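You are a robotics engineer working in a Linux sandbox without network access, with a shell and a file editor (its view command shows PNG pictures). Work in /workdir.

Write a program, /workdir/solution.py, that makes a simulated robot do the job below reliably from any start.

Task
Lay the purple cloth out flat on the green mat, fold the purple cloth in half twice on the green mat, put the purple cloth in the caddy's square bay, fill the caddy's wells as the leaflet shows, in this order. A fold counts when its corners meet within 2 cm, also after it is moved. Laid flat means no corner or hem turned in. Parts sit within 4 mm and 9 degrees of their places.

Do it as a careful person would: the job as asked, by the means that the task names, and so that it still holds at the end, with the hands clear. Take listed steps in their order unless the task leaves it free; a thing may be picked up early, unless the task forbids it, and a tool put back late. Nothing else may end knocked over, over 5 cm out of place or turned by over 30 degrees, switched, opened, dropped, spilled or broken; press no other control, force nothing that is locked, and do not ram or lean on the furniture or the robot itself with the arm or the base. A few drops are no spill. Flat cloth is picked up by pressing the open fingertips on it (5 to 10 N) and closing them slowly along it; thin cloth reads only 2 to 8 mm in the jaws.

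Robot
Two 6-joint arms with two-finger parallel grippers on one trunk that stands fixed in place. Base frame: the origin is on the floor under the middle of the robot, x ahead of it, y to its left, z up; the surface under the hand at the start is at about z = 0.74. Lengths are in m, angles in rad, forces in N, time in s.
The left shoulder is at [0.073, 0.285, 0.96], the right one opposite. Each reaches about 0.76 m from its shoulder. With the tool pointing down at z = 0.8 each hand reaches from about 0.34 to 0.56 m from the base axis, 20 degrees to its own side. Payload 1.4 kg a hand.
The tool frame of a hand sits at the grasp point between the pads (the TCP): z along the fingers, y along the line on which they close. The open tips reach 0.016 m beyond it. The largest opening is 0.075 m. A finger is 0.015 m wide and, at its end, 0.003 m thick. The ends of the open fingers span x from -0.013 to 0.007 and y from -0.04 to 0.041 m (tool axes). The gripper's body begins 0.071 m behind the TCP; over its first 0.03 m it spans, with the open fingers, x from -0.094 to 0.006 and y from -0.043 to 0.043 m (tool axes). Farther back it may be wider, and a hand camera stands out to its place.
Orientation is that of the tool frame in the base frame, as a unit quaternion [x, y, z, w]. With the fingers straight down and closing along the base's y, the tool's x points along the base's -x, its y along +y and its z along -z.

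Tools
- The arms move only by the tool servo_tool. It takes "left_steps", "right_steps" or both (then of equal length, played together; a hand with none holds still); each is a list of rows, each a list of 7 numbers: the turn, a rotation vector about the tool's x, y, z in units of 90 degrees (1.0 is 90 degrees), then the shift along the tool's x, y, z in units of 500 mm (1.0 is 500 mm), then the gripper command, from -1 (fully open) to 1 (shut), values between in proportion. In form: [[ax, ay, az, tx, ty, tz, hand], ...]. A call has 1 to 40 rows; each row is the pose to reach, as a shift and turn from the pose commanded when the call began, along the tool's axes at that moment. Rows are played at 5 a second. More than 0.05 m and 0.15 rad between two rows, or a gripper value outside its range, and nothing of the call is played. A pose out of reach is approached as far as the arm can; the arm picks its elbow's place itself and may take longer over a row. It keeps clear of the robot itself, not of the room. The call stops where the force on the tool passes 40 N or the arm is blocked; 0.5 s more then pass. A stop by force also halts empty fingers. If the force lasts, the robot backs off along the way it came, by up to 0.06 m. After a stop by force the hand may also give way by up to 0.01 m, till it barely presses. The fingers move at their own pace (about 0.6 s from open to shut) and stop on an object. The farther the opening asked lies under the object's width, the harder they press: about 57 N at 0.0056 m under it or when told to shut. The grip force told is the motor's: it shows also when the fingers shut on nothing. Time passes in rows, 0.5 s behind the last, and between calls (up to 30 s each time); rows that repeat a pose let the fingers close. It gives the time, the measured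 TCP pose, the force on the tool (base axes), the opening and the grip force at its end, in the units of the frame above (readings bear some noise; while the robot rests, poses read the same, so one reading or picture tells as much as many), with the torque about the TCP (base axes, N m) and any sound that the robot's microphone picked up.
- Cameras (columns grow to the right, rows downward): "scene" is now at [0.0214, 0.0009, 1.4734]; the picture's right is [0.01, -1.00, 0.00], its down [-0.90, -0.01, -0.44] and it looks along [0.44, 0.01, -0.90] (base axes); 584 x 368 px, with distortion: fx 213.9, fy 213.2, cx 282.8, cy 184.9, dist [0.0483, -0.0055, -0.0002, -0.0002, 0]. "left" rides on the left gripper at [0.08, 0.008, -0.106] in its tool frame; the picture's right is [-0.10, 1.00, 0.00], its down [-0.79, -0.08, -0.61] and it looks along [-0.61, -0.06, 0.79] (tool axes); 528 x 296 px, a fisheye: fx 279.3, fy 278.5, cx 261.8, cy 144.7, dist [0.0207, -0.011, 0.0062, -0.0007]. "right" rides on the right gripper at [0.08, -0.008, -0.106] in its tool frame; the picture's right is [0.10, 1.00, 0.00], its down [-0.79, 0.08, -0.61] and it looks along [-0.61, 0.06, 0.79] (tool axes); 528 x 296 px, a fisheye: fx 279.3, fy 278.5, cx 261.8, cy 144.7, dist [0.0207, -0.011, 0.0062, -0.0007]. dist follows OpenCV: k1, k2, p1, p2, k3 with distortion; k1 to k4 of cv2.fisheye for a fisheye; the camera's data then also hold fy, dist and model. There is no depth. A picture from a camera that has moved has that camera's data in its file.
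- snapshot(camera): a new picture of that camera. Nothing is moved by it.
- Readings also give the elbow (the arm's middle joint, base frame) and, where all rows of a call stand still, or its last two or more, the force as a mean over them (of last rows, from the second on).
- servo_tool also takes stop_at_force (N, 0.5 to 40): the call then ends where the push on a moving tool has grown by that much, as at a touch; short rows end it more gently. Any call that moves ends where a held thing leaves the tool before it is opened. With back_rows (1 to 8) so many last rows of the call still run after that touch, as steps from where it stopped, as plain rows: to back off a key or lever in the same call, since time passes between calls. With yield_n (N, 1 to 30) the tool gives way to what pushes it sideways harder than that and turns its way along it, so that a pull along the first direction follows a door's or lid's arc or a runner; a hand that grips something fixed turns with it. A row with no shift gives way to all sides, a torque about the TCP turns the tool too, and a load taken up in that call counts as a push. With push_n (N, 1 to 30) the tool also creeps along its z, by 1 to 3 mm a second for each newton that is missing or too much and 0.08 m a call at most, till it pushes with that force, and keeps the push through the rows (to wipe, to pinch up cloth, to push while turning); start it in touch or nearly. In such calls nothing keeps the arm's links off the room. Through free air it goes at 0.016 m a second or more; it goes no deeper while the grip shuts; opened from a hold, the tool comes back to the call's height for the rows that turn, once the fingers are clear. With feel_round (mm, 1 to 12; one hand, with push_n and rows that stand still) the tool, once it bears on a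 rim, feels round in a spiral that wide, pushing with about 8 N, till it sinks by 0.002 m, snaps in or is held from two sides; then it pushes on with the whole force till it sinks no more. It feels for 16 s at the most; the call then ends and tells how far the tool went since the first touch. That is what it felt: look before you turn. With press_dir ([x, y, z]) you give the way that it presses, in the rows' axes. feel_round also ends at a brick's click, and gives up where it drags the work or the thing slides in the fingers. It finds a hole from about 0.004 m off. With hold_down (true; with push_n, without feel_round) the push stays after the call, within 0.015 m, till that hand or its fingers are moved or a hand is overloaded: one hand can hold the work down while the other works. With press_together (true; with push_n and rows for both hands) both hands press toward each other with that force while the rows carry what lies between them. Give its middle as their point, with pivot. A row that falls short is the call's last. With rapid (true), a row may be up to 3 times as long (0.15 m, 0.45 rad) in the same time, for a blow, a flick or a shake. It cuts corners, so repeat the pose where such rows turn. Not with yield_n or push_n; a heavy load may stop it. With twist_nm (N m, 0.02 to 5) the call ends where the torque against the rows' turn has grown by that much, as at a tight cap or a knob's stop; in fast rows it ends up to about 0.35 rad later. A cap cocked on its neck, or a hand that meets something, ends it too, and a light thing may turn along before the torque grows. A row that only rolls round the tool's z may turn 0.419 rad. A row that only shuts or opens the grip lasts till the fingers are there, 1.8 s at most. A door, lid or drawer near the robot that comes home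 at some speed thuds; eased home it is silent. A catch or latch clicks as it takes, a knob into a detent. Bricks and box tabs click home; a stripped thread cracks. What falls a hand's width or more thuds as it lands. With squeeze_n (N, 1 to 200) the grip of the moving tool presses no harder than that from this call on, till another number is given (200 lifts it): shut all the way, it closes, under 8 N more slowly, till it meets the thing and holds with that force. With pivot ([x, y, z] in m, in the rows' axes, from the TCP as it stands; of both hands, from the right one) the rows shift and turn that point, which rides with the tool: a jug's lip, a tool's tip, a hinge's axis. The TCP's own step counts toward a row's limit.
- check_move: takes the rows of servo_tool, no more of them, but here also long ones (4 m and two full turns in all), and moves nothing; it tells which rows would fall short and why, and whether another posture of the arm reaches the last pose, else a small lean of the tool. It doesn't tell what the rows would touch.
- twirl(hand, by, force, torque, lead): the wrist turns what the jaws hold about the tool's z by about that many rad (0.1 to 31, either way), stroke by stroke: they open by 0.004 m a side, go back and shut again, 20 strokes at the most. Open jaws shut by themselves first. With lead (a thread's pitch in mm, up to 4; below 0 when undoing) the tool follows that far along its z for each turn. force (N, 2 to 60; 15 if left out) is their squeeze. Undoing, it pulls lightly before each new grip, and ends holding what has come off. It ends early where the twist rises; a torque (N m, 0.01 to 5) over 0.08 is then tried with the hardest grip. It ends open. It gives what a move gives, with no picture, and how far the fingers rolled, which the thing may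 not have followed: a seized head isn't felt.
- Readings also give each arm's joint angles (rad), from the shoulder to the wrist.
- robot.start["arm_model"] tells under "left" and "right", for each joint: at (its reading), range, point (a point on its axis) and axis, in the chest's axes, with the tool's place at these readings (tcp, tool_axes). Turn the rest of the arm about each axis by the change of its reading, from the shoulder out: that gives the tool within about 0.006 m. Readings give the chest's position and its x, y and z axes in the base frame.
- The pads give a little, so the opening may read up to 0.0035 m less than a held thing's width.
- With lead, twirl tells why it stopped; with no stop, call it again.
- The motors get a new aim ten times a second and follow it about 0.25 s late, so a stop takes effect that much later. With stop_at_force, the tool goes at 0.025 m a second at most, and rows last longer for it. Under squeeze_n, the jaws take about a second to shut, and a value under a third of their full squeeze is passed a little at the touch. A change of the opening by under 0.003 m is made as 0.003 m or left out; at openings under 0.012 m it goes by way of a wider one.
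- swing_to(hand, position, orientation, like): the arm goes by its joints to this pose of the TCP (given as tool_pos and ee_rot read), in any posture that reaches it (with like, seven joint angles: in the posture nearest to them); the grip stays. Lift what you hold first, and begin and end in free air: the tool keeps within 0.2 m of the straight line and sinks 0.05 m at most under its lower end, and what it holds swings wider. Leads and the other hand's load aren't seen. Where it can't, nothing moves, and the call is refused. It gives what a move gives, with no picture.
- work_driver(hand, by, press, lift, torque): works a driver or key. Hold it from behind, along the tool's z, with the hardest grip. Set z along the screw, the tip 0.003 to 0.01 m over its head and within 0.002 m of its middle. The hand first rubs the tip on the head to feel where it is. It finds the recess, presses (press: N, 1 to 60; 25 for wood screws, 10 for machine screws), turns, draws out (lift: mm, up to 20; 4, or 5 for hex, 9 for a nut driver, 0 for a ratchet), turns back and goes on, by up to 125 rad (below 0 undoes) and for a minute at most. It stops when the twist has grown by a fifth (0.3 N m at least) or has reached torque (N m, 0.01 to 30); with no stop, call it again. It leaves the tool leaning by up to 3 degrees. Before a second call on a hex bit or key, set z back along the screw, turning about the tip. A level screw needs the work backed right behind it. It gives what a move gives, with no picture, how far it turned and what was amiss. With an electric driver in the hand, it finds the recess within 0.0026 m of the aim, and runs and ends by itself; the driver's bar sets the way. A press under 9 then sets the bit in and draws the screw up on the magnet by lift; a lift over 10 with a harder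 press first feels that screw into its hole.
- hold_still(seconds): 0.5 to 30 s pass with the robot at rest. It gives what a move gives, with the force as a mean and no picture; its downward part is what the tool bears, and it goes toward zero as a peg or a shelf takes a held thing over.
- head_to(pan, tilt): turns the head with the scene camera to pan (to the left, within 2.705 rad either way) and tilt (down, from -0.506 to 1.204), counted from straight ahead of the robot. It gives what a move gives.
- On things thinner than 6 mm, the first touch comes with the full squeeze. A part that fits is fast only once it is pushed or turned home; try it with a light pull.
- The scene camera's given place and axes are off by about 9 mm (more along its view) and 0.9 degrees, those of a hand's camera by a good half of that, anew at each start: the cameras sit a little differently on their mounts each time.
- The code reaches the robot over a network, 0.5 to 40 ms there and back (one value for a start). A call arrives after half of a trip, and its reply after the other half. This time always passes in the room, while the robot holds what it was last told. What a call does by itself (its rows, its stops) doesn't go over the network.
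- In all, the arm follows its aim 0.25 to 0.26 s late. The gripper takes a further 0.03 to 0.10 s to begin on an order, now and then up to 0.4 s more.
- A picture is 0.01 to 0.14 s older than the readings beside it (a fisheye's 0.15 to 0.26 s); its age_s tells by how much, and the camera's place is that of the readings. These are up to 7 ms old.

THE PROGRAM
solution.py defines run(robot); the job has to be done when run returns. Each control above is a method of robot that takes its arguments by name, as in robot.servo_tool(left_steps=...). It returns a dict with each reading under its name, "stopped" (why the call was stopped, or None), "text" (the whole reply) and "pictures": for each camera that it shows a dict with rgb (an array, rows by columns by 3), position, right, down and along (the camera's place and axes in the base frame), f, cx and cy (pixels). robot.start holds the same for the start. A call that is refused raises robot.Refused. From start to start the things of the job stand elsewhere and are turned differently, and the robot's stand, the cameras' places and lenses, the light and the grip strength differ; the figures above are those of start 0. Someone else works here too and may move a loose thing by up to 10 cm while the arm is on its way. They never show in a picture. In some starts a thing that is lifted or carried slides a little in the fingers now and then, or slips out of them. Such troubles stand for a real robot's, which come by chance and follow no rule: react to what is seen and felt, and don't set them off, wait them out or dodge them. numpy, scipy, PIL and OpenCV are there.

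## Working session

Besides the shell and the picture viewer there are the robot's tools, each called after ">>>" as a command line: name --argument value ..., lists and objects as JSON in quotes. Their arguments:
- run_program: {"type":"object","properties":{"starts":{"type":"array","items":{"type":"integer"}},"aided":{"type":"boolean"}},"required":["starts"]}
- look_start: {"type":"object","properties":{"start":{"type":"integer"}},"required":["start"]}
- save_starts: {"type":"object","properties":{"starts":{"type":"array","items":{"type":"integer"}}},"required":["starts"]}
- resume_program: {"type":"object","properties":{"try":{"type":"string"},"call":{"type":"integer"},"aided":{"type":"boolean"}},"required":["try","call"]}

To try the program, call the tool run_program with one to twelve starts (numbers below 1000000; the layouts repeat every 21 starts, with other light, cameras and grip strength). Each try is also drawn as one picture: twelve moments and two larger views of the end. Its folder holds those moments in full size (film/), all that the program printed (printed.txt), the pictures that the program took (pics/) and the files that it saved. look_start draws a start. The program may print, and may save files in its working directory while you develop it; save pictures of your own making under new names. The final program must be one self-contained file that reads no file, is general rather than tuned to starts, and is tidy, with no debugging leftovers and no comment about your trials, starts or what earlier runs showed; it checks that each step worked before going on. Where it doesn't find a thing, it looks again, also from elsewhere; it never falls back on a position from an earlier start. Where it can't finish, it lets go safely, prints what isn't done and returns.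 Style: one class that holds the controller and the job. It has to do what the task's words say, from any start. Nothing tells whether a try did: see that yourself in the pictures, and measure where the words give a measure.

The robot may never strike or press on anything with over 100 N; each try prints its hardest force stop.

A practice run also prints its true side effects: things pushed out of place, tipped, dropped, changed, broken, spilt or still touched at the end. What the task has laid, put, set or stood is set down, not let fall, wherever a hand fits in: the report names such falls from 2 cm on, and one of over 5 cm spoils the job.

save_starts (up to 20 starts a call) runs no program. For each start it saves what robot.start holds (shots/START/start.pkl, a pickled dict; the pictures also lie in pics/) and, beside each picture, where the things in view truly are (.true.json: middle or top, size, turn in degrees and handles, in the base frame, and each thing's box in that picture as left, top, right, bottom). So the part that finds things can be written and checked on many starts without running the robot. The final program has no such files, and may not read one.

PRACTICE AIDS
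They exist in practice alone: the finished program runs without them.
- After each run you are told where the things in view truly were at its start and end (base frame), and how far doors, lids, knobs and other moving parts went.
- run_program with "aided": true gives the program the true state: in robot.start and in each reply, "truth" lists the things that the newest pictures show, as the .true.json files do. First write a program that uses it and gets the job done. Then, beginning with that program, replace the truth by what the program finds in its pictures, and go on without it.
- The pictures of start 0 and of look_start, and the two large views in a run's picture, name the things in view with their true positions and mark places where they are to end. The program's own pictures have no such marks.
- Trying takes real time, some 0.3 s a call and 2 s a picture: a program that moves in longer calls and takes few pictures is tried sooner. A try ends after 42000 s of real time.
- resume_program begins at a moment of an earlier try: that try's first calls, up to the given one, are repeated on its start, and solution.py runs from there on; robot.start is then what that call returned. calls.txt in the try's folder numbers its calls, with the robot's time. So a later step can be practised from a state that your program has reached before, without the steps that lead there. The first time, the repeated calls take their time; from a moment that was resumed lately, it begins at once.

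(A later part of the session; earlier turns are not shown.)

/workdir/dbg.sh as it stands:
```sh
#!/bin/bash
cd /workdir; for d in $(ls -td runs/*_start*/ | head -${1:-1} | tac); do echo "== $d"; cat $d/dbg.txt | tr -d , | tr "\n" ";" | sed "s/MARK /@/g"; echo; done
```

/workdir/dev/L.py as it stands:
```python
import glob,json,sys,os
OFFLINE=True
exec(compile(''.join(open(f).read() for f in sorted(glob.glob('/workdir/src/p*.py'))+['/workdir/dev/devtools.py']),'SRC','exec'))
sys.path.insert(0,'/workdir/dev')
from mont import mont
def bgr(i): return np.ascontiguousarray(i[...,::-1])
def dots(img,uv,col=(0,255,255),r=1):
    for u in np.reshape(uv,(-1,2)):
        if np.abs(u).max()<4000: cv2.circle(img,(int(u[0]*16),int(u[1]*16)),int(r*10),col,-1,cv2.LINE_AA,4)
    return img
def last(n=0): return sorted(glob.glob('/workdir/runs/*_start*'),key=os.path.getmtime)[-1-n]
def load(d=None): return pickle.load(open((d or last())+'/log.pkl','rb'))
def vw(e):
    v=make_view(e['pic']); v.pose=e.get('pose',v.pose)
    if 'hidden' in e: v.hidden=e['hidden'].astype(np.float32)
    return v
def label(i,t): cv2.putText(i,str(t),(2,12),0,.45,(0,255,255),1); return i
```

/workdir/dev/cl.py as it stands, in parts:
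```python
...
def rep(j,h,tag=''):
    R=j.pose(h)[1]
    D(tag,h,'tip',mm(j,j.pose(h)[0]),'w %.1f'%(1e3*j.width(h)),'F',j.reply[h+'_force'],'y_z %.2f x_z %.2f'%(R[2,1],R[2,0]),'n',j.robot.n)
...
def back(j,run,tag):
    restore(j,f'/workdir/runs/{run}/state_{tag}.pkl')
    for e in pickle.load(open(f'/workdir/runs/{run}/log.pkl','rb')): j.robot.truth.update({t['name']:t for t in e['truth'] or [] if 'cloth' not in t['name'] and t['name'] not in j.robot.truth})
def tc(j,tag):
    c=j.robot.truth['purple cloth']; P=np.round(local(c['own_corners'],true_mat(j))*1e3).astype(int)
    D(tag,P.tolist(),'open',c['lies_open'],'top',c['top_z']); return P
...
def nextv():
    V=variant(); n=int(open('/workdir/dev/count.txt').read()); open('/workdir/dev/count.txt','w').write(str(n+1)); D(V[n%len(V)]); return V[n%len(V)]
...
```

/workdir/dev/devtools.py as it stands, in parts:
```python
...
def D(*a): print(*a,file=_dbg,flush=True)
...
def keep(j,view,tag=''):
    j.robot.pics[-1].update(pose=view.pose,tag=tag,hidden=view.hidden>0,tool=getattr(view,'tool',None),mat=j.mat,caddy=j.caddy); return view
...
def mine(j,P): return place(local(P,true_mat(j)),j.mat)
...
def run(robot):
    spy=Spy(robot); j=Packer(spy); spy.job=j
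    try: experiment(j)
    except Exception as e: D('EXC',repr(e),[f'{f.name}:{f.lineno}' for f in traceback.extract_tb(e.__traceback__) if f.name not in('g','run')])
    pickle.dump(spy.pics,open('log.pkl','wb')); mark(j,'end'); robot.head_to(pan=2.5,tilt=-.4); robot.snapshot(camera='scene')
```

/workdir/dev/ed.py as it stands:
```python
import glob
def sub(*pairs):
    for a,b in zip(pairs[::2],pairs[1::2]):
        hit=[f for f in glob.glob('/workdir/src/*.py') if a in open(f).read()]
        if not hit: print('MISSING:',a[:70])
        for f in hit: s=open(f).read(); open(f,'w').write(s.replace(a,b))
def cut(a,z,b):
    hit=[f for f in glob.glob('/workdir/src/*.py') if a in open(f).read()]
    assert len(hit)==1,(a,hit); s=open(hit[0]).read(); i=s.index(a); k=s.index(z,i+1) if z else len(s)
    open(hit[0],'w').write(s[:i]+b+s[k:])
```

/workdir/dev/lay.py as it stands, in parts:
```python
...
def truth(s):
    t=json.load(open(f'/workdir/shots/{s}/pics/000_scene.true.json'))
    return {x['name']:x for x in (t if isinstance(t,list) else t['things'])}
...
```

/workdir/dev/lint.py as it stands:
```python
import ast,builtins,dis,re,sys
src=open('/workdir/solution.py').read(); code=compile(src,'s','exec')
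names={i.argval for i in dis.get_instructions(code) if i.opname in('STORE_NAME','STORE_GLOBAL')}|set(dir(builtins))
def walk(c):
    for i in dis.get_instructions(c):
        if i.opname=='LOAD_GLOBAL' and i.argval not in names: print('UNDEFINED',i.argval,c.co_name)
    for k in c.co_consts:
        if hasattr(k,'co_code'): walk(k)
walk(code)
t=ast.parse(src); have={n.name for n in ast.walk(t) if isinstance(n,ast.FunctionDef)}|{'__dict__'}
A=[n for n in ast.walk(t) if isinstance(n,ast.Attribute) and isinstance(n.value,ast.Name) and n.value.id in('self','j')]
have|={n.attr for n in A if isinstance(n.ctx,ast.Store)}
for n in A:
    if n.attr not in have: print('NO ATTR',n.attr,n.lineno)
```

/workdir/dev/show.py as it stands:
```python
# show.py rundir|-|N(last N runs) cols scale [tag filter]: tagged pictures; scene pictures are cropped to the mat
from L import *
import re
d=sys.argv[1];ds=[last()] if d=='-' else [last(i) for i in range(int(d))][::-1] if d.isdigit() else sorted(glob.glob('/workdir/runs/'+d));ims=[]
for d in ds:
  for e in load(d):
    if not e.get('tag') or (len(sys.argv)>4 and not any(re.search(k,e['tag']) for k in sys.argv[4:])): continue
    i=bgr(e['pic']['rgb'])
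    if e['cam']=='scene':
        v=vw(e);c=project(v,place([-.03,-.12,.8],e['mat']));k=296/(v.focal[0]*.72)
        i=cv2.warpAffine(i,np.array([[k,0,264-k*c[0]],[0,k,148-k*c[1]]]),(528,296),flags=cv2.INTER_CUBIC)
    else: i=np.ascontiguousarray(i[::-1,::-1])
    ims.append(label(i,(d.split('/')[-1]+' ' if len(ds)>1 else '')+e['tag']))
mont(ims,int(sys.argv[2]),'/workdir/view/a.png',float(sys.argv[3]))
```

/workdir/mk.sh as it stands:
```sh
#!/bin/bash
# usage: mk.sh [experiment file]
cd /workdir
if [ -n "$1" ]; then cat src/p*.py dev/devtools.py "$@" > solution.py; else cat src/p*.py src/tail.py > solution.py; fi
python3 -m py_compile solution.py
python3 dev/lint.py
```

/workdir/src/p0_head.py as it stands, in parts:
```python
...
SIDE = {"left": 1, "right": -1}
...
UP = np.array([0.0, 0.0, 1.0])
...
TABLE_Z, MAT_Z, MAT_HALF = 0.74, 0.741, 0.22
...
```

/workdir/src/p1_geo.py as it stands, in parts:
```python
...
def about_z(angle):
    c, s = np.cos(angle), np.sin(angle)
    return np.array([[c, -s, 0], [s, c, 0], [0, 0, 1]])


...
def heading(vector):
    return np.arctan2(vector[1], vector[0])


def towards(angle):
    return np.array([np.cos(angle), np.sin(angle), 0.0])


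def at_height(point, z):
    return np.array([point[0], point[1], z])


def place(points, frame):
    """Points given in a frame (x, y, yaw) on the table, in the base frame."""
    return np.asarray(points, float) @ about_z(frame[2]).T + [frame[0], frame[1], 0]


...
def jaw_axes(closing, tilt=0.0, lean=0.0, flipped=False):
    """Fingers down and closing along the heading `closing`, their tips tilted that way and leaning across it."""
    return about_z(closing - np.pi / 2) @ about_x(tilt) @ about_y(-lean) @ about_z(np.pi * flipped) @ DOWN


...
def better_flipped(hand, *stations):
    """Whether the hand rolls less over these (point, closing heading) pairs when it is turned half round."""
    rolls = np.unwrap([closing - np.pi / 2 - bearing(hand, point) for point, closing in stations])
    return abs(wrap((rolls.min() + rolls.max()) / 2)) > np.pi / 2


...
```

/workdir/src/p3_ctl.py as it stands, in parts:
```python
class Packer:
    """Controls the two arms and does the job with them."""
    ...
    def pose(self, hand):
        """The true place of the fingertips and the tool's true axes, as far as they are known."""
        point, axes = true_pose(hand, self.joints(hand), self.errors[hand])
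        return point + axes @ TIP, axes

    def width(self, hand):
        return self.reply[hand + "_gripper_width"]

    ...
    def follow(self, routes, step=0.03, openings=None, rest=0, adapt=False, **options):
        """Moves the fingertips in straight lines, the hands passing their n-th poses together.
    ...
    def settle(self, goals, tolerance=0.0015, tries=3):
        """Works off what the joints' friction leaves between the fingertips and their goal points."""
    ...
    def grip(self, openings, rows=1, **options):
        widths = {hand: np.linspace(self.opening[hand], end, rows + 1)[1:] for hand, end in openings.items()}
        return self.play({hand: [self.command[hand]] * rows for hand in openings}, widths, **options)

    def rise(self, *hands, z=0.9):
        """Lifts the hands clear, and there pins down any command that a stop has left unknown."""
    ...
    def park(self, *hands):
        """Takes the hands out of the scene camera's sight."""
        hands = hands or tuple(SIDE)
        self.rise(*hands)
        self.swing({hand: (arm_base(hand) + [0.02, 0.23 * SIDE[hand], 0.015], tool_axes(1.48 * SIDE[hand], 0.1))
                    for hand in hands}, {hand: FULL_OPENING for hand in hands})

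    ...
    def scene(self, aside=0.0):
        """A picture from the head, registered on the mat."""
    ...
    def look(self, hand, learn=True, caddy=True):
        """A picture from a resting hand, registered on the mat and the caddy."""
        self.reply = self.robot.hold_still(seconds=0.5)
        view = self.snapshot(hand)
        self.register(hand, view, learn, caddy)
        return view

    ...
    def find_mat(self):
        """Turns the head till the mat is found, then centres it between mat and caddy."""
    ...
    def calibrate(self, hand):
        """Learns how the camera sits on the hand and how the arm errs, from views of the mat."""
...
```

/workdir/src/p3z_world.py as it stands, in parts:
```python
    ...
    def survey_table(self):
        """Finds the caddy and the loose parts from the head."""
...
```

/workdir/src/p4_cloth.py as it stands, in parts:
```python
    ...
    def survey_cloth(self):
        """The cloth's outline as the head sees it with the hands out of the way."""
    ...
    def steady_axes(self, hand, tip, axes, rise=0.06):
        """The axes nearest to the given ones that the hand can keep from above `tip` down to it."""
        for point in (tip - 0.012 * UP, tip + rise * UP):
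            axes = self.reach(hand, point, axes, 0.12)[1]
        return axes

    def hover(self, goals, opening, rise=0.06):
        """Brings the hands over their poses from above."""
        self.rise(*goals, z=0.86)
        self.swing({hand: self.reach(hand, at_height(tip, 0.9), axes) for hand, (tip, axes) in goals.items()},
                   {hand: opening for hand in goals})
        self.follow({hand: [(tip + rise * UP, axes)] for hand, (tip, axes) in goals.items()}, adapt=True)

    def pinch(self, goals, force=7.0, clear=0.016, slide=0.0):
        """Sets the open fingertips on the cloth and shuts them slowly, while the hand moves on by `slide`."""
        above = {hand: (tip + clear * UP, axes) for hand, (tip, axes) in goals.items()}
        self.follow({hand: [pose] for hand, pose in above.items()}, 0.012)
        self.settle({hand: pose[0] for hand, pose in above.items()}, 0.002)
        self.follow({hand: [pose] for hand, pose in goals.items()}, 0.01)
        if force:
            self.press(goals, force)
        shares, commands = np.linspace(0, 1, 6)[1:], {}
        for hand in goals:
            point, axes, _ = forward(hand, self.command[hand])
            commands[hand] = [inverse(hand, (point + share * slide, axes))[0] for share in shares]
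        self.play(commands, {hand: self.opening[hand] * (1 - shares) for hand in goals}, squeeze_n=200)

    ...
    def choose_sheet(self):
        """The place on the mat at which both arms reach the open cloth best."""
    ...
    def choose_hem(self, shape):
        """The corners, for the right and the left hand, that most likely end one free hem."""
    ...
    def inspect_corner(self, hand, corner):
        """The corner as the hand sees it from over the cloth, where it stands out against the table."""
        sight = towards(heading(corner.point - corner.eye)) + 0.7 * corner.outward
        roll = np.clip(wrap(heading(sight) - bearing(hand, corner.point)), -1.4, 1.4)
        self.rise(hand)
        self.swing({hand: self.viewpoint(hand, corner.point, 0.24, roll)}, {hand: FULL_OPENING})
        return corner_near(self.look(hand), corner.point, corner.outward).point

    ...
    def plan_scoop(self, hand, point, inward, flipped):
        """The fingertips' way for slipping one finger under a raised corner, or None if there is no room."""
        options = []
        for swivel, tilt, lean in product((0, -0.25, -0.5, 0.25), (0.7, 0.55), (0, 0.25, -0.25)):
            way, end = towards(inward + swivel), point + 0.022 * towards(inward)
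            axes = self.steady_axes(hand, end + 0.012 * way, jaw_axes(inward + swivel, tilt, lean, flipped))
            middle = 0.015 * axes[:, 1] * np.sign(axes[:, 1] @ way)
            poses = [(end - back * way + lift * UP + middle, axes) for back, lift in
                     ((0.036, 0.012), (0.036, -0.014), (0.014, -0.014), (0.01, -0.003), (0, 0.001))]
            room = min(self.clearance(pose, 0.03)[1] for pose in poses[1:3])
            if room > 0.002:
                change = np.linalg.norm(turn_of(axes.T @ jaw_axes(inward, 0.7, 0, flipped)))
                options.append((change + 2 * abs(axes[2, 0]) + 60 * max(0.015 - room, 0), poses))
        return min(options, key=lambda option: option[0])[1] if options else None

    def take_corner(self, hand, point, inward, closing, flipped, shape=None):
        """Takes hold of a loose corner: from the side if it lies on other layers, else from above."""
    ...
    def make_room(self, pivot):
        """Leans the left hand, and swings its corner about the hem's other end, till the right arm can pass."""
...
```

View /workdir/view/a.png

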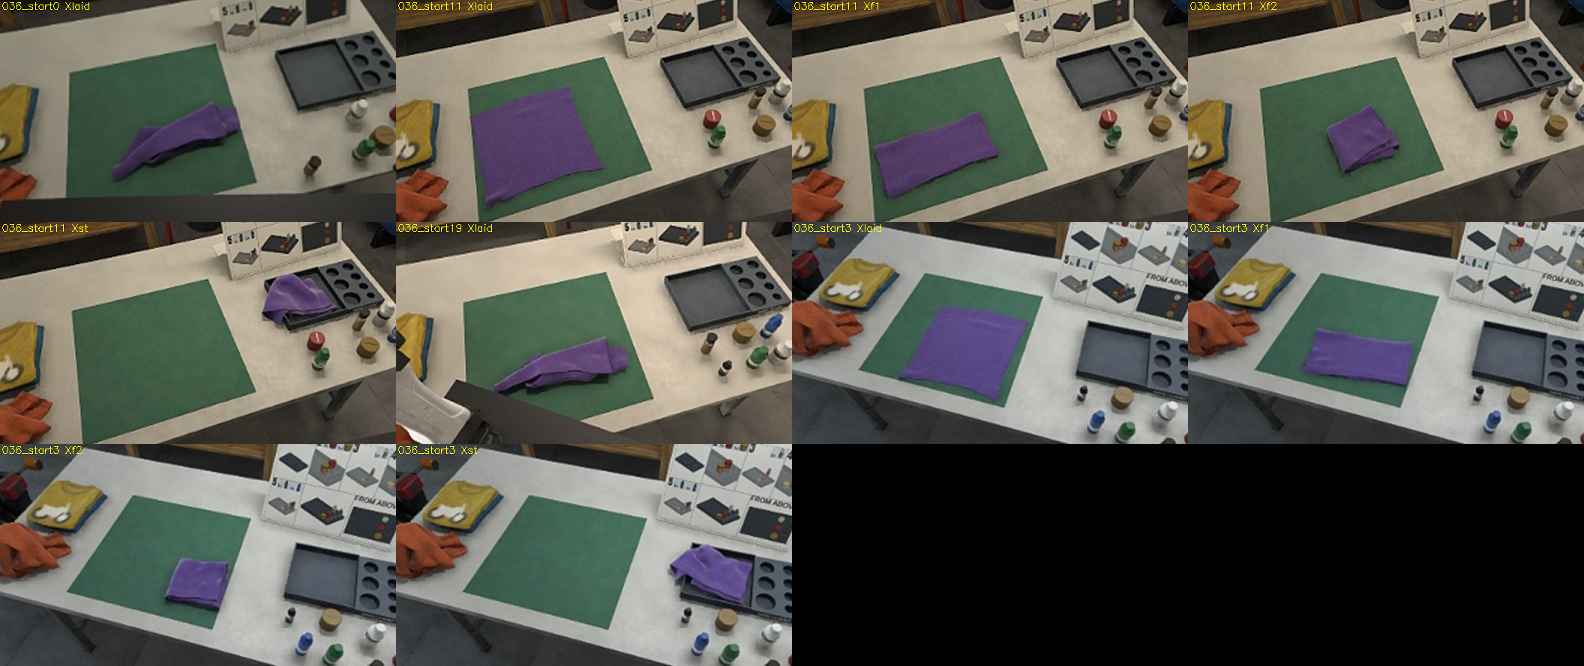

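```bash
cd /workdir/dev; python3 show.py '036*t[01]*' 4 .75 inspect take; cp ../view/a.png ../view/b.png; python3 show.py '036*3' 4 .75 fold_ stow Xheld; ls ../runs/036_start0/film; sed -n 40,72p ../runs/036_start0/calls.txt | cut -c1-60 | tr '\n' ';'
```

```text
00_0s.png
01_11s.png
02_25s.png
03_45s.png
04_60s.png
05_68s.png
06_78s.png
07_101s.png
08_119s.png
09_135s.png
10_152s.png
11_163s.png
40 68.2 s servo_tool;41 69.2 s hold_still;42 69.2 s snapshot;43 70.2 s servo_tool;44 71.6 s servo_tool;45 72.6 s hold_still;46 72.6 s snapshot;47 72.7 s snapshot;48 73.8 s servo_tool;49 74.7 s servo_tool;50 75.8 s servo_tool;51 78.1 s servo_tool;52 79.6 s servo_tool;53 84.0 s servo_tool;54 85.0 s hold_still;55 85.0 s snapshot;56 87.7 s servo_tool;57 88.9 s servo_tool;58 89.9 s hold_still;59 89.9 s snapshot;60 91.1 s servo_tool;61 94.3 s servo_tool;62 100.7 s servo_tool;63 103.1 s servo_tool;64 105.7 s servo_tool;65 108.5 s servo_tool;66 111.3 s servo_tool;67 112.9 s hold_still;68 118.7 s servo_tool;69 119.5 s servo_tool;70 121.0 s servo_tool;71 122.6 s servo_tool;72 127.5 s servo_tool;
```

View /workdir/view/b.png

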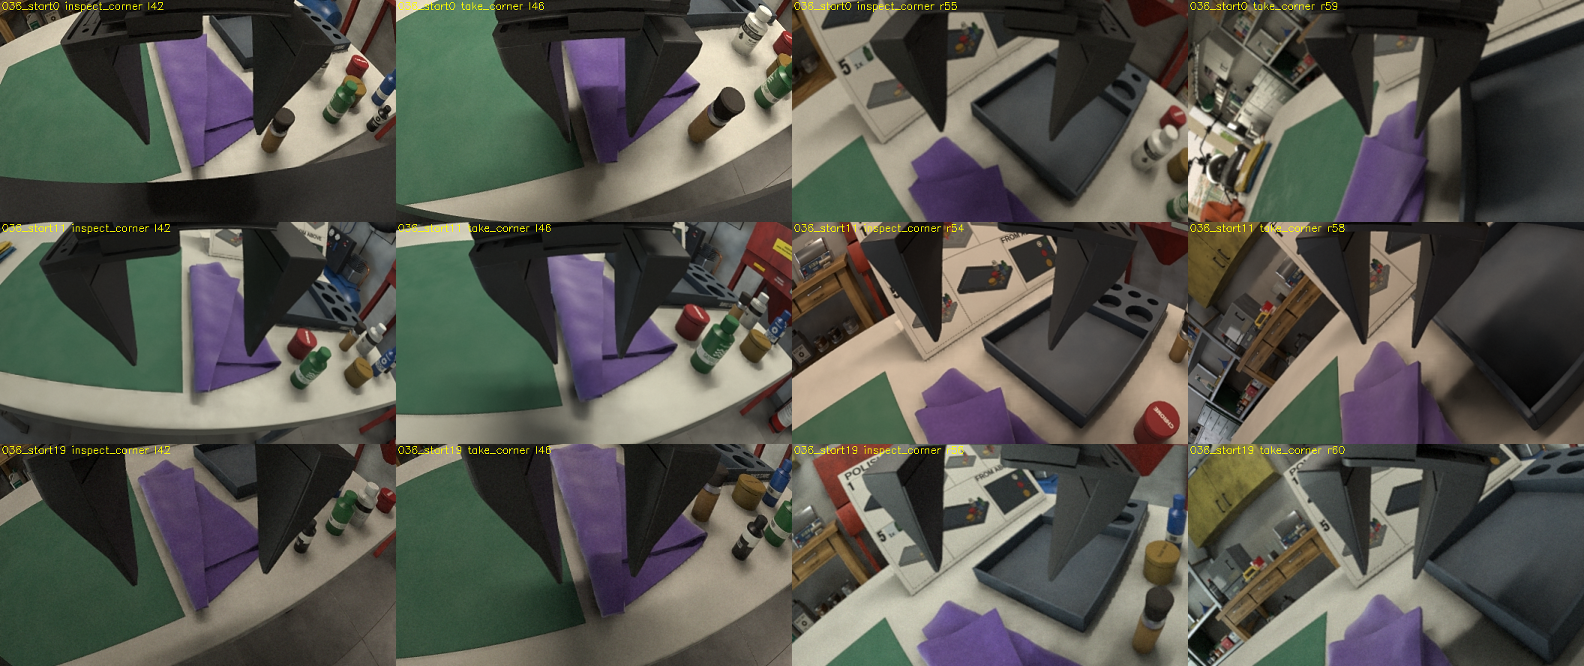

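View /workdir/view/a.png

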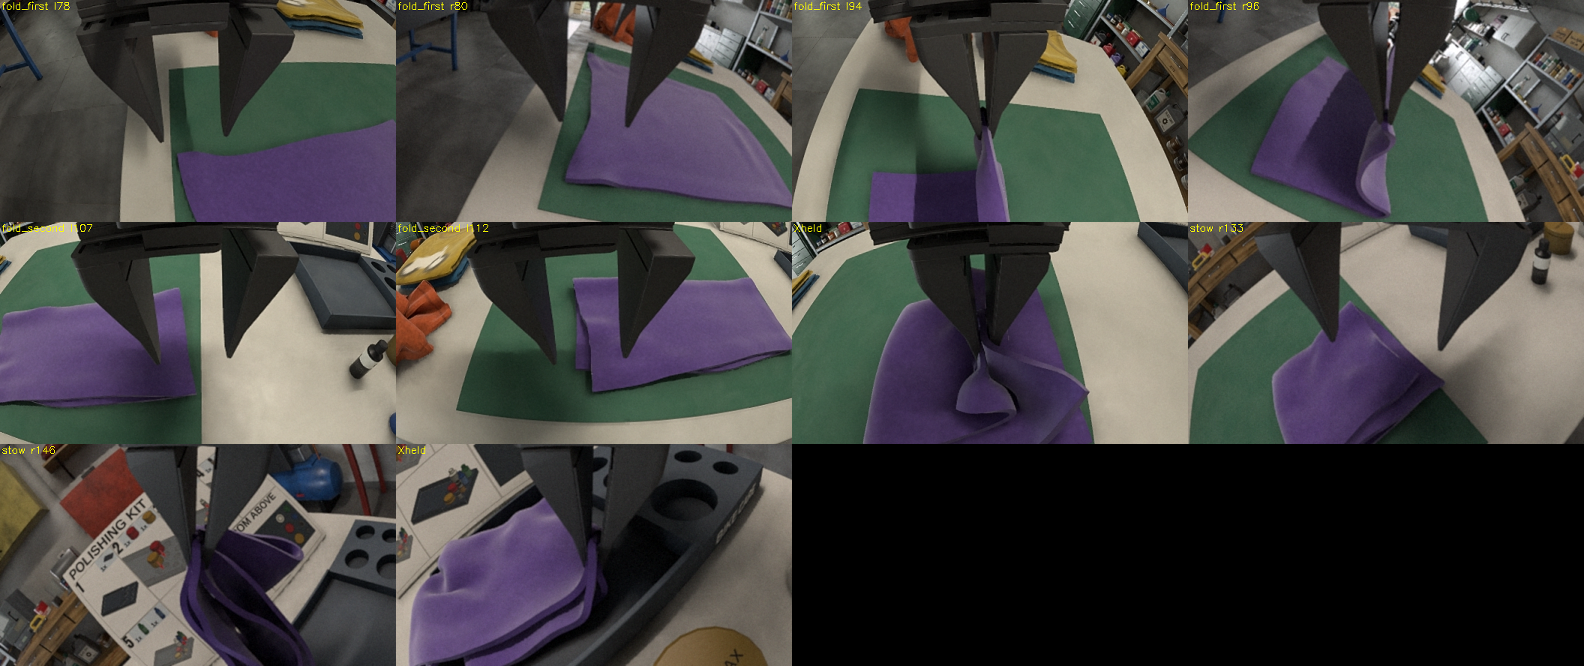

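```bash
cd /workdir; cat > dev/e27.py <<'E'
def experiment(j):
    back(j,open('/workdir/dev/run.txt').read().strip(),'cal')
    for h in SIDE: keep(j,j.look(h,False),'X'+h); rep(j,h)
    keep(j,j.scene(),'Xs'); tc(j,'')
E
echo 036_start0 > dev/run.txt; ./mk.sh dev/cl.py dev/e27.py
```

```text
(no output)
```

>>> resume_program --try "036_start0" --call 66 --aided true

```text
start 0: the program ran to its end; ended at 116 s after 7 calls; force stops 0; side effects: pk cloth is still touched; picture: runs/037_start0/film.png
truly, at the start (base frame, m): purple cloth middle [0.394, -0.103, 0.749], its own corners [[0.497, -0.137, 0.762], [0.211, -0.103, 0.766], [0.267, -0.099, 0.748], [0.549, -0.03, 0.743]], 43% lying open; green mat top [0.376, 0.191, 0.741], turned -77.0 degrees; caddy's square bay top [0.517, -0.268, 0.745], turned -77.0 degrees; wax tin middle [0.316, -0.39, 0.76], turned 96.0 degrees; chrome paste tin middle [0.383, -0.455, 0.76], turned -109.0 degrees; alloy polish bottle middle [0.378, -0.337, 0.782], turned -143.0 degrees; touch-up paint bottle middle [0.245, -0.412, 0.77], turned -130.0 degrees; visor spray bottle middle [0.303, -0.475, 0.785], turned 6.0 degrees; saddle soap bottle middle [0.279, -0.329, 0.78], turned 141.0 degrees; spoke brush middle [0.241, -0.201, 0.777], turned -31.0 degrees; caddy middle [0.531, -0.327, 0.755], turned -77.0 degrees
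truly, at the end (base frame, m): purple cloth middle [0.642, 0.192, 0.998], its own corners [[0.644, 0.084, 1.044], [0.581, 0.366, 1.039], [0.569, 0.288, 0.98], [0.713, 0.062, 0.947]], 22% lying open; green mat top [0.376, 0.191, 0.741], turned -77.0 degrees; caddy's square bay top [0.517, -0.268, 0.745], turned -77.0 degrees; wax tin middle [0.316, -0.39, 0.76], turned 96.0 degrees; chrome paste tin middle [0.383, -0.455, 0.76], turned -109.0 degrees; alloy polish bottle middle [0.378, -0.337, 0.782], turned -143.0 degrees; touch-up paint bottle middle [0.245, -0.412, 0.77], turned -130.0 degrees; visor spray bottle middle [0.303, -0.475, 0.785], turned 6.0 degrees; saddle soap bottle middle [0.279, -0.329, 0.78], turned 141.0 degrees; spoke brush middle [0.241, -0.201, 0.777], turned -31.0 degrees; polishing kit leaflet middle [0.756, -0.178, 0.873], turned -73.0 degrees; folded yellow t-shirt middle [0.369, 0.599, 0.771], turned -75.0 degrees; folded blue t-shirt middle [0.382, 0.594, 0.75], turned -78.0 degrees
```

```bash
cd /workdir; ./dbg.sh 1; cd dev; python3 show.py - 3 1 X
```

```text
== runs/037_start0/
 left tip [239 111 1039] w 4.0 F [-2.7 -0.7 -1.9] y_z 0.70 x_z 0.00 n 2; right tip [260 -160 1032] w 5.9 F [-1.6 -0.3 -0.3] y_z 0.89 x_z 0.11 n 4; [[236 -167 1044] [240 122 1039] [210 49 980] [298 -204 946]] open 0.21 top 1.056;@end 5 t 114;
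```

View /workdir/view/a.png

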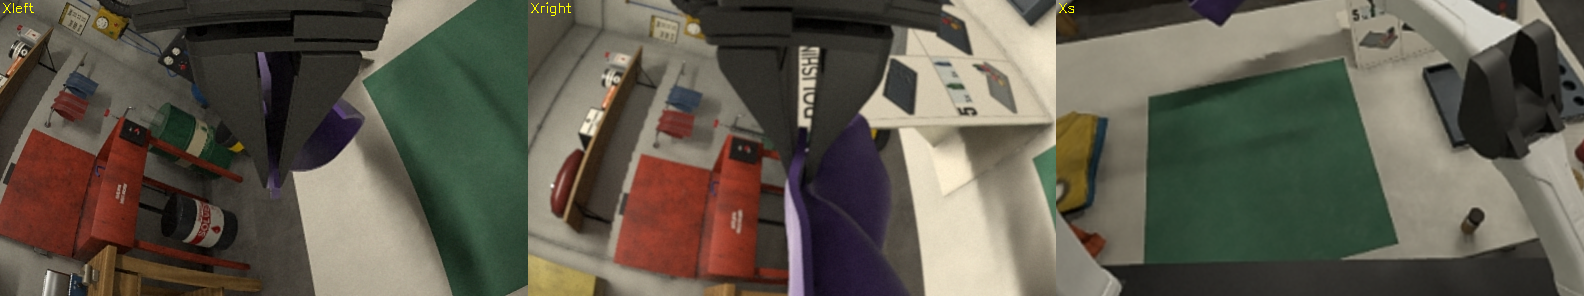

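```bash
cd /workdir; python3 - <<'E'
import sys; sys.path.insert(0,'/workdir/dev')
from ed import *
sub('((0.036, 0.012), (0.036, -0.014), (0.014, -0.014), (0.01, -0.003), (0, 0.001))','((0.036, 0.012), (0.036, -0.013), (0.016, -0.013), (0.016, 0.006), (0.002, 0.006))')
E
cat > dev/e28.py <<'E'
def experiment(j):
    j.park(); j.find_mat()
    for h in SIDE: j.calibrate(h); j.park(h)
    j.survey_table(); j.sheet=sheet=j.choose_sheet()
    s=j.survey_cloth(); hem=j.choose_hem(s)
    facing = heading(hem["left"].point - hem["right"].point) - np.pi / 2
    for hand, inward, closing in (("left", -1.2, 0.2), ("right", 0.7, 0.5)):
        for off in ([0] if hand=='left' else [0,-.003,.003,-.006,.006,.009]):
            corner = j.inspect_corner(hand, hem[hand]); T=j.robot.truth['purple cloth']['own_corners'][hand=='left']
            flipped = better_flipped(hand, (corner, facing + closing), (place([-0.13, 0.14 * SIDE[hand], 0], sheet), sheet[2]))
            with suppress(Trouble): j.take_corner(hand, corner+off*towards(facing+closing), facing + inward, facing + closing, flipped)
            keep(j,j.look(hand,False),'X%g %.1f'%(off*1e3,j.width(hand)*1e3)); T2=mine(j,j.robot.truth['purple cloth']['own_corners'][hand=='left'])
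            D(off*1e3,'w %.1f'%(j.width(hand)*1e3),'err',((corner-mine(j,T))@about_z(j.mat[2])*1e3).round(),'in',((T2-j.pose(hand)[0])@j.pose(hand)[1]*1e3).round())
            if hand=='left': j.make_room(hem['right'].point)
            else:
                j.grip({hand:.03},2); p,R=j.pose(hand); p=p-.03*towards(facing+closing); j.follow({hand:[(p,R),(p+.04*UP,R)]},.015)
E
./mk.sh dev/cl.py dev/e28.py
```

```text
(no output)
```

>>> run_program --starts '[19,3,0]' --aided true

```text
start 19: the program ran to its end; ended at 213 s after 156 calls; force stops 0; side effects: pk cloth is still touched; picture: runs/038_start19/film.png
truly, at the start (base frame, m): purple cloth middle [0.477, 0.059, 0.749], its own corners [[0.584, 0.065, 0.762], [0.306, -0.009, 0.766], [0.357, 0.016, 0.748], [0.594, 0.184, 0.743]], 43% lying open; green mat top [0.352, 0.326, 0.741], turned -55.0 degrees; caddy's square bay top [0.651, -0.049, 0.745], turned -55.0 degrees; wax tin middle [0.549, -0.165, 0.76], turned -64.0 degrees; chrome paste tin middle [0.569, -0.356, 0.76], turned 127.0 degrees; alloy polish bottle middle [0.506, -0.255, 0.782], turned -2.0 degrees; touch-up paint bottle middle [0.423, -0.13, 0.77], turned 67.0 degrees; visor spray bottle middle [0.578, -0.227, 0.785], turned 84.0 degrees; saddle soap bottle middle [0.474, -0.201, 0.78], turned 53.0 degrees; spoke brush middle [0.474, -0.079, 0.777], turned 132.0 degrees
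truly, at the end (base frame, m): purple cloth middle [0.47, 0.079, 0.751], its own corners [[0.582, 0.075, 0.766], [0.297, 0.053, 0.773], [0.352, 0.053, 0.763], [0.604, 0.184, 0.743]], 42% lying open; green mat top [0.352, 0.326, 0.741], turned -55.0 degrees; caddy's square bay top [0.651, -0.049, 0.745], turned -55.0 degrees; wax tin middle [0.549, -0.165, 0.76], turned -64.0 degrees; chrome paste tin middle [0.569, -0.356, 0.76], turned 127.0 degrees; alloy polish bottle middle [0.506, -0.255, 0.782], turned -2.0 degrees; touch-up paint bottle middle [0.423, -0.13, 0.77], turned 67.0 degrees; visor spray bottle middle [0.578, -0.227, 0.785], turned 84.0 degrees; saddle soap bottle middle [0.474, -0.201, 0.78], turned 53.0 degrees; spoke brush middle [0.474, -0.079, 0.777], turned 132.0 degrees; caddy middle [0.686, -0.099, 0.755], turned -55.0 degrees; polishing kit leaflet middle [0.889, 0.093, 0.873], turned -56.0 degrees

start 3: the program ran to its end; ended at 218 s after 153 calls; force stops 0; side effects: pk cloth is still touched; picture: runs/038_start3/film.png
truly, at the start (base frame, m): purple cloth middle [0.547, 0.027, 0.749], its own corners [[0.631, -0.041, 0.762], [0.375, 0.091, 0.766], [0.43, 0.075, 0.748], [0.718, 0.041, 0.743]], 43% lying open; green mat top [0.633, 0.309, 0.741], turned -97.0 degrees; caddy's square bay top [0.605, -0.17, 0.745], turned -97.0 degrees; wax tin middle [0.457, -0.186, 0.76], turned -97.0 degrees; chrome paste tin middle [0.376, -0.358, 0.76], turned -109.0 degrees; alloy polish bottle middle [0.419, -0.284, 0.782], turned -168.0 degrees; touch-up paint bottle middle [0.451, -0.083, 0.77], turned -45.0 degrees; visor spray bottle middle [0.367, -0.117, 0.785], turned 2.0 degrees; saddle soap bottle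 middle [0.354, -0.186, 0.78], turned 33.0 degrees; spoke brush middle [0.329, -0.271, 0.777], turned 82.0 degrees; caddy middle [0.598, -0.231, 0.755], turned -97.0 degrees
truly, at the end (base frame, m): purple cloth middle [0.546, 0.027, 0.749], its own corners [[0.63, -0.046, 0.762], [0.381, 0.099, 0.773], [0.431, 0.077, 0.749], [0.718, 0.026, 0.744]], 43% lying open; green mat top [0.633, 0.309, 0.741], turned -97.0 degrees; caddy's square bay top [0.605, -0.17, 0.745], turned -97.0 degrees; wax tin middle [0.457, -0.186, 0.76], turned -97.0 degrees; chrome paste tin middle [0.376, -0.358, 0.76], turned -109.0 degrees; alloy polish bottle middle [0.419, -0.284, 0.782], turned -168.0 degrees; touch-up paint bottle middle [0.451, -0.083, 0.77], turned -45.0 degrees; visor spray bottle middle [0.367, -0.117, 0.785], turned 2.0 degrees; saddle soap bottle middle [0.354, -0.186, 0.78], turned 33.0 degrees; spoke brush middle [0.329, -0.271, 0.777], turned 82.0 degrees; caddy middle [0.598, -0.231, 0.755], turned -97.0 degrees; polishing kit leaflet middle [0.874, -0.193, 0.873], turned -102.0 degrees

start 0: the program ran to its end; ended at 225 s after 152 calls; force stops 0; side effects: pk cloth is still touched; picture: runs/038_start0/film.png
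truly, at the start (base frame, m): purple cloth middle [0.394, -0.103, 0.749], its own corners [[0.497, -0.137, 0.762], [0.211, -0.103, 0.766], [0.267, -0.099, 0.748], [0.549, -0.03, 0.743]], 43% lying open; green mat top [0.376, 0.191, 0.741], turned -77.0 degrees; caddy's square bay top [0.517, -0.268, 0.745], turned -77.0 degrees; wax tin middle [0.316, -0.39, 0.76], turned 96.0 degrees; chrome paste tin middle [0.383, -0.455, 0.76], turned -109.0 degrees; alloy polish bottle middle [0.378, -0.337, 0.782], turned -143.0 degrees; touch-up paint bottle middle [0.245, -0.412, 0.77], turned -130.0 degrees; visor spray bottle middle [0.303, -0.475, 0.785], turned 6.0 degrees; saddle soap bottle middle [0.279, -0.329, 0.78], turned 141.0 degrees; spoke brush middle [0.241, -0.201, 0.777], turned -31.0 degrees; caddy middle [0.531, -0.327, 0.755], turned -77.0 degrees
truly, at the end (base frame, m): purple cloth middle [0.392, -0.089, 0.751], its own corners [[0.486, -0.141, 0.763], [0.222, -0.05, 0.77], [0.275, -0.065, 0.765], [0.553, -0.04, 0.743]], 42% lying open; green mat top [0.376, 0.191, 0.741], turned -77.0 degrees; caddy's square bay top [0.517, -0.268, 0.745], turned -77.0 degrees; wax tin middle [0.316, -0.39, 0.76], turned 96.0 degrees; chrome paste tin middle [0.383, -0.455, 0.76], turned -109.0 degrees; alloy polish bottle middle [0.378, -0.337, 0.782], turned -143.0 degrees; touch-up paint bottle middle [0.245, -0.412, 0.77], turned -130.0 degrees; visor spray bottle middle [0.303, -0.475, 0.785], turned 6.0 degrees; saddle soap bottle middle [0.279, -0.329, 0.78], turned 141.0 degrees; spoke brush middle [0.241, -0.201, 0.777], turned -31.0 degrees; caddy middle [0.531, -0.327, 0.755], turned -77.0 degrees; polishing kit leaflet middle [0.756, -0.178, 0.873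], turned -73.0 degrees
```

```bash
cd /workdir; ./dbg.sh 3; cd dev; python3 show.py '038*' 7 .43 X
```

```text
== runs/038_start19/
 pinch [3.8];0.0 w 3.8 err [ 5. 14. -3.] in [13. -2. -0.];0.0 w 2.9 err [0. 1. 0.] in [-12.  -2. -10.];-3.0 w 2.6 err [2. 2. 0.] in [-9. -2. -6.];3.0 w 2.6 err [ 2. -0. -1.] in [-11.  -2.  -7.];-6.0 w 2.6 err [-0.  0.  0.] in [-8. -2. -5.];6.0 w 3.2 err [0. 1. 0.] in [-12.  -2. -16.];9.0 w 2.6 err [ 5.  0. -3.] in [-14.  -2.  -9.];@end 154 t 211;
== runs/038_start3/
 pinch [3.2];0.0 w 3.2 err [ 3. 10. -3.] in [  8.  -2. -29.];0.0 w 2.2 err [0. 2. 1.] in [ 2. -1. -3.];-3.0 w 0.0 err [ 1.  2. -2.] in [8. 2. 3.];3.0 w 2.2 err [  8.   2. -10.] in [ 3. -1. -8.];-6.0 w 2.2 err [ 4.  2. -4.] in [ 6. -0. -0.];6.0 w 2.5 err [ 4.  2. -5.] in [  2.  -0. -12.];9.0 w 2.2 err [2. 2. 0.] in [ -7.  -1. -13.];@end 151 t 215;
== runs/038_start0/
 pinch [4.0];0.0 w 4.0 err [ 3. 13. -3.] in [10. -3.  3.];0.0 w 2.3 err [3. 3. 0.] in [ 3. -0. -9.];-3.0 w 2.6 err [3. 2. 1.] in [ -0.  -1. -16.];3.0 w 2.6 err [3. 2. 1.] in [ -1.  -0. -17.];-6.0 w 2.6 err [2. 2. 0.] in [ -1.  -1. -16.];6.0 w 2.3 err [4. 3. 0.] in [ 3. -1. -9.];9.0 w 2.6 err [4. 3. 0.] in [  1.  -1. -16.];@end 150 t 222;
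```

View /workdir/view/a.png

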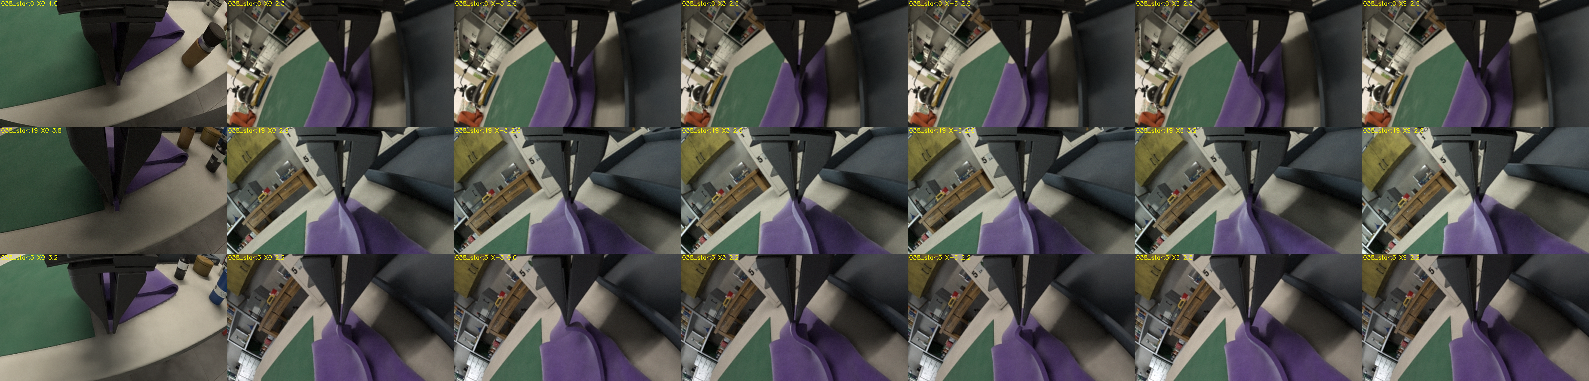

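```bash
cd /workdir; python3 - <<'E'
import sys; sys.path.insert(0,'/workdir/dev')
from ed import *
sub('point + 0.022 * towards(inward)','point + 0.025 * towards(inward)',
'clear=0.016, slide=0.0):','clear=0.016, slides=None):','while the hand moves on by `slide`','while the hands move on by `slides`','share * slide, axes','share * (slides[hand] if slides else 0), axes',
'''        self.follow({hand: [pose] for hand, pose in above.items()}, 0.012)''','''        self.follow({hand: [pose] for hand, pose in above.items()}, 0.012)''')
E
cat > dev/e29.py <<'E'
def experiment(j):
    back(j,nextv(),'laid')
    for tilt,depth,sl in [(0,.02,1),(.35,.02,1),(.35,.027,1),(.35,.02,0),(0,.02,0),(.6,.02,1),(0,.033,0),(0,.015,1)]*2:
        c=j.sheet[2]; X=towards(c); Y=towards(c+np.pi/2); j.scene(); T=mine(j,j.robot.truth['purple cloth']['own_corners']); C={'right':T[0],'left':T[1]}
        G={};S={};W={};F={}
        for h,s in SIDE.items():
            F[h]=better_flipped(h,(C[h],c)); e=at_height(C[h]-s*.013*Y,MAT_Z); R=j.steady_axes(h,e+.01*X,jaw_axes(c,tilt,0,F[h])); jaw=R[:,1]*(depth+.007)/(R[:,1]@X)
            G[h]=(e-.007*X+jaw/2*[1,1,np.sign(jaw[2])]-Y*(jaw@Y)/2,R); S[h]=jaw/2*[sl,sl,-np.sign(jaw[2])]; W[h]=np.linalg.norm(jaw)
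        if j.pose('left')[0][2]>.9: j.hover(G,.03)
        j.follow({h:[(G[h][0]+.035*UP,G[h][1])] for h in SIDE},openings=W)
        Packer.pinch(j,G,slides=S); P={h:j.pose(h)[0] for h in SIDE}
        j.follow({h:[(at_height(P[h]+.02*X,.81),jaw_axes(c,.4,0,F[h]))] for h in SIDE},adapt=True)
        j.look('left',False); T=mine(j,j.robot.truth['purple cloth']['own_corners']); A={h:(round(1e3*j.width(h),1),round(1e3*(T[int(h=='left')]-j.pose(h)[0])@j.pose(h)[1][:,2])) for h in SIDE}
        E={h:at_height(C[h]-s*.013*Y+depth*X,.753) for h,s in SIDE.items()}
        j.follow({h:[(E[h],jaw_axes(c,.4,0,F[h]))] for h in SIDE},adapt=True); j.settle(E,.003,2); P={h:j.pose(h)[0] for h in SIDE}
        j.grip({h:.025 for h in SIDE},2); j.rise('left','right',z=.8); j.look('left',False); T=mine(j,j.robot.truth['purple cloth']['own_corners'])
        D(tilt,depth,sl,[(A[h],round(1e3*(T[int(h=='left')]-P[h])@X)) for h in SIDE],'\n')
E
echo "['036_start3','036_start11']" > dev/variant.txt; echo 0 > dev/count.txt; ./mk.sh dev/cl.py dev/e29.py
```

```text
(no output)
```

>>> resume_program --try "036_start3" --call 74 --aided true

```text
start 3: the program ran to its end; ended at 447 s after 341 calls; force stops 2, the hardest at 40 N; side effects: pk cloth is still touched; picture: runs/039_start3/film.png
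truly, at the start (base frame, m): purple cloth middle [0.547, 0.027, 0.749], its own corners [[0.631, -0.041, 0.762], [0.375, 0.091, 0.766], [0.43, 0.075, 0.748], [0.718, 0.041, 0.743]], 43% lying open; green mat top [0.633, 0.309, 0.741], turned -97.0 degrees; caddy's square bay top [0.605, -0.17, 0.745], turned -97.0 degrees; wax tin middle [0.457, -0.186, 0.76], turned -97.0 degrees; chrome paste tin middle [0.376, -0.358, 0.76], turned -109.0 degrees; alloy polish bottle middle [0.419, -0.284, 0.782], turned -168.0 degrees; touch-up paint bottle middle [0.451, -0.083, 0.77], turned -45.0 degrees; visor spray bottle middle [0.367, -0.117, 0.785], turned 2.0 degrees; saddle soap bottle middle [0.354, -0.186, 0.78], turned 33.0 degrees; spoke brush middle [0.329, -0.271, 0.777], turned 82.0 degrees; caddy middle [0.598, -0.231, 0.755], turned -97.0 degrees
truly, at the end (base frame, m): purple cloth middle [0.59, 0.257, 0.748], its own corners [[0.588, 0.107, 0.787], [0.428, 0.352, 0.751], [0.713, 0.4, 0.744], [0.698, 0.098, 0.744]], 75% lying open; green mat top [0.633, 0.309, 0.741], turned -97.0 degrees; orange t-shirt middle [0.537, 0.711, 0.778], its own corners (two of the hem, then the upper outer ends) [[0.464, 0.72, 0.741], [0.536, 0.725, 0.741], [0.579, 0.61, 0.741], [0.497, 0.8, 0.741]], the middle of its top edge [0.614, 0.691, 0.747], 19% lying open; polishing kit leaflet middle [0.874, -0.193, 0.873], turned -102.0 degrees
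```

>>> resume_program --try "036_start11" --call 74 --aided true

```text
start 11: the program ran to its end; ended at 466 s after 347 calls; force stops 5, the hardest at 49 N; side effects: none; picture: runs/040_start11/film.png
truly, at the start (base frame, m): purple cloth middle [0.531, -0.209, 0.749], its own corners [[0.628, -0.255, 0.762], [0.349, -0.187, 0.766], [0.405, -0.189, 0.748], [0.693, -0.155, 0.743]], 43% lying open; green mat top [0.549, 0.085, 0.741], turned -83.0 degrees; caddy's square bay top [0.633, -0.387, 0.745], turned -83.0 degrees; wax tin middle [0.412, -0.489, 0.76], turned 68.0 degrees; chrome paste tin middle [0.462, -0.358, 0.76], turned -9.0 degrees; alloy polish bottle middle [0.499, -0.573, 0.782], turned 27.0 degrees; touch-up paint bottle middle [0.444, -0.639, 0.77], turned 32.0 degrees; visor spray bottle middle [0.435, -0.583, 0.785], turned -165.0 degrees; saddle soap bottle middle [0.396, -0.343, 0.78], turned -105.0 degrees; spoke brush middle [0.495, -0.501, 0.777], turned 171.0 degrees
truly, at the end (base frame, m): purple cloth middle [0.513, 0.128, 0.748], its own corners [[0.481, -0.049, 0.752], [0.329, 0.2, 0.751], [0.608, 0.306, 0.744], [0.657, 0.012, 0.745]], 83% lying open; green mat top [0.549, 0.085, 0.741], turned -83.0 degrees; orange t-shirt middle [0.361, 0.454, 0.778], its own corners (two of the hem, then the upper outer ends) [[0.289, 0.446, 0.741], [0.358, 0.467, 0.741], [0.426, 0.366, 0.741], [0.302, 0.531, 0.741]], the middle of its top edge [0.441, 0.453, 0.747], 19% lying open; folded yellow t-shirt middle [0.591, 0.491, 0.771], turned -82.0 degrees; folded blue t-shirt middle [0.602, 0.484, 0.75], turned -85.0 degrees
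```

```bash
cd /workdir; ./dbg.sh 2 | sed 's/;;/\n/g'
```

```text
== runs/039_start3/
036_start3; pinch [6.5 2.2];0 0.02 1 [((2.2 -8) -19) ((2.2 2) -16)] 
 pinch [8.3 2.5];0.35 0.02 1 [((2.5 -8) -22) ((2.5 -2) -22)] 
 pinch [6.1 2.5];0.35 0.027 1 [((2.5 -10) -24) ((2.5 1) -34)] 
 pinch [8.6 2.5];0.35 0.02 0 [((2.2 -7) -17) ((1.1 -1) -3)] 
 pinch [6.1 2.5];0 0.02 0 [((2.2 -5) -15) ((2.5 1) -17)] 
 pinch [2.5 2.5];0.6 0.02 1 [((2.2 -5) -20) ((2.5 4) -6)] 
 pinch [2.9 8.6];0 0.033 0 [((2.5 -27) -37) ((3.6 0) -34)] 
 pinch [4.0 4.7];0 0.015 1 [((1.4 -2) -10) ((3.2 1) -3)] 
 pinch [2.5 6.1];0 0.02 1 [((2.5 -8) -14) ((2.2 -2) -10)] 
 pinch [8.3 2.5];0.35 0.02 1 [((2.9 -7) -19) ((2.5 1) -13)] 
 pinch [7.9 4.0];0.35 0.027 1 [((2.2 -5) -35) ((4.0 -13) -2)] 
  ! 240 servo_tool stopped in row 2 (left hand): the force on the tool passed its limit at 40 N (the readings are from after the stop); the commanded pose is now the measured one []; pinch [23.0 18.7];0.35 0.02 0 [((2.2 -3) -12) ((3.6 -17) -7)] 
 pinch [2.2 2.2];0 0.02 0 [((2.2 -8) -19) ((2.2 -22) -4)] 
  ! 286 servo_tool stopped in row 2 (left hand): the force on the tool passed its limit at 40 N (the readings are from after the stop); the commanded pose is now the measured one []; pinch [25.6 20.9];0.6 0.02 1 [((2.2 -5) -27) ((3.2 -17) 0)] 
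 pinch [4.0 2.5];0 0.033 0 [((4.0 -6) -30) ((2.5 -9) -5)] 
 pinch [2.5 4.7];0 0.015 1 [((2.5 0) -8) ((4.0 -3) 4)] 
@end 339 t 444;
== runs/040_start11/
036_start11; pinch [2.7 3.5];0 0.02 1 [((2.2 -4) -21) ((3.2 10) -4)] 
  ! 33 servo_tool stopped in row 4 (left hand): the force on the tool passed its limit at 40 N (the readings are from after the stop); the commanded pose is now the measured one []; pinch [5.1 5.9];0.35 0.02 1 [((0.0 47) -24) ((3.5 -5) -4)] 
  ! 54 servo_tool stopped in row 3 (left hand): the force on the tool passed its limit at 40 N (the readings are from after the stop); the commanded pose is now the measured one []; pinch [14.3 13.2];0.35 0.027 1 [((0.8 -4) -28) ((5.1 -2) -53)] 
 pinch [0.0 3.5];0.35 0.02 0 [((0.0 50) -20) ((3.5 -9) -26)] 
 pinch [3.0 2.4];0 0.02 0 [((2.7 1) -22) ((2.2 13) 4)] 
 pinch [2.7 3.8];  ! 112 servo_tool stopped in row 4 (left hand): the held thing left the tool; the commanded pose is now the measured one [];0.6 0.02 1 [((0.0 47) -22) ((3.8 17) -1)] 
 pinch [7.3 3.8];0 0.033 0 [((2.7 0) -36) ((3.8 -6) -8)] 
 pinch [0.0 0.0];  ! 159 servo_tool stopped in row 3 (left hand): the held thing left the tool; the commanded pose is now the measured one [];0 0.015 1 [((0.0 37) -14) ((0.0 22) -24)] 
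 pinch [2.7 4.3];0 0.02 1 [((2.4 -4) -20) ((4.3 56) 8)] 
 pinch [0.0 4.3];  ! 200 servo_tool stopped in row 4 (left hand): the held thing left the tool; the commanded pose is now the measured one [];0.35 0.02 1 [((0.0 35) -22) ((4.3 38) -18)] 
  ! 223 servo_tool stopped in row 5 (left hand): the force on the tool passed its limit at 49 N (the readings are from after the stop); the commanded pose is now the measured one []; pinch [0.0 4.1];0.35 0.027 1 [((0.0 53) -27) ((4.1 48) -20)] 
  ! 246 servo_tool stopped in row 1 (left hand): the force on the tool passed its limit at 40 N (the readings are from after the stop); the commanded pose is now the measured one []; pinch [23.0 23.0];0.35 0.02 0 [((0.0 47) -19) ((0.0 46) -21)] 
 pinch [2.4 0.0];0 0.02 0 [((2.4 -13) -20) ((0.0 48) -25)] 
  ! 288 servo_tool stopped in row 4 (left hand): the force on the tool passed its limit at 40 N (the readings are from after the stop); the commanded pose is now the measured one []; pinch [13.0 7.0];0.6 0.02 1 [((2.4 -6) -27) ((0.0 46) -24)] 
 pinch [3.8 3.8];0 0.033 0 [((3.5 -3) -33) ((3.5 19) -28)] 
 pinch [1.6 3.5];0 0.015 1 [((1.4 -4) -10) ((3.2 -13) -11)] 
@end 345 t 463;
```

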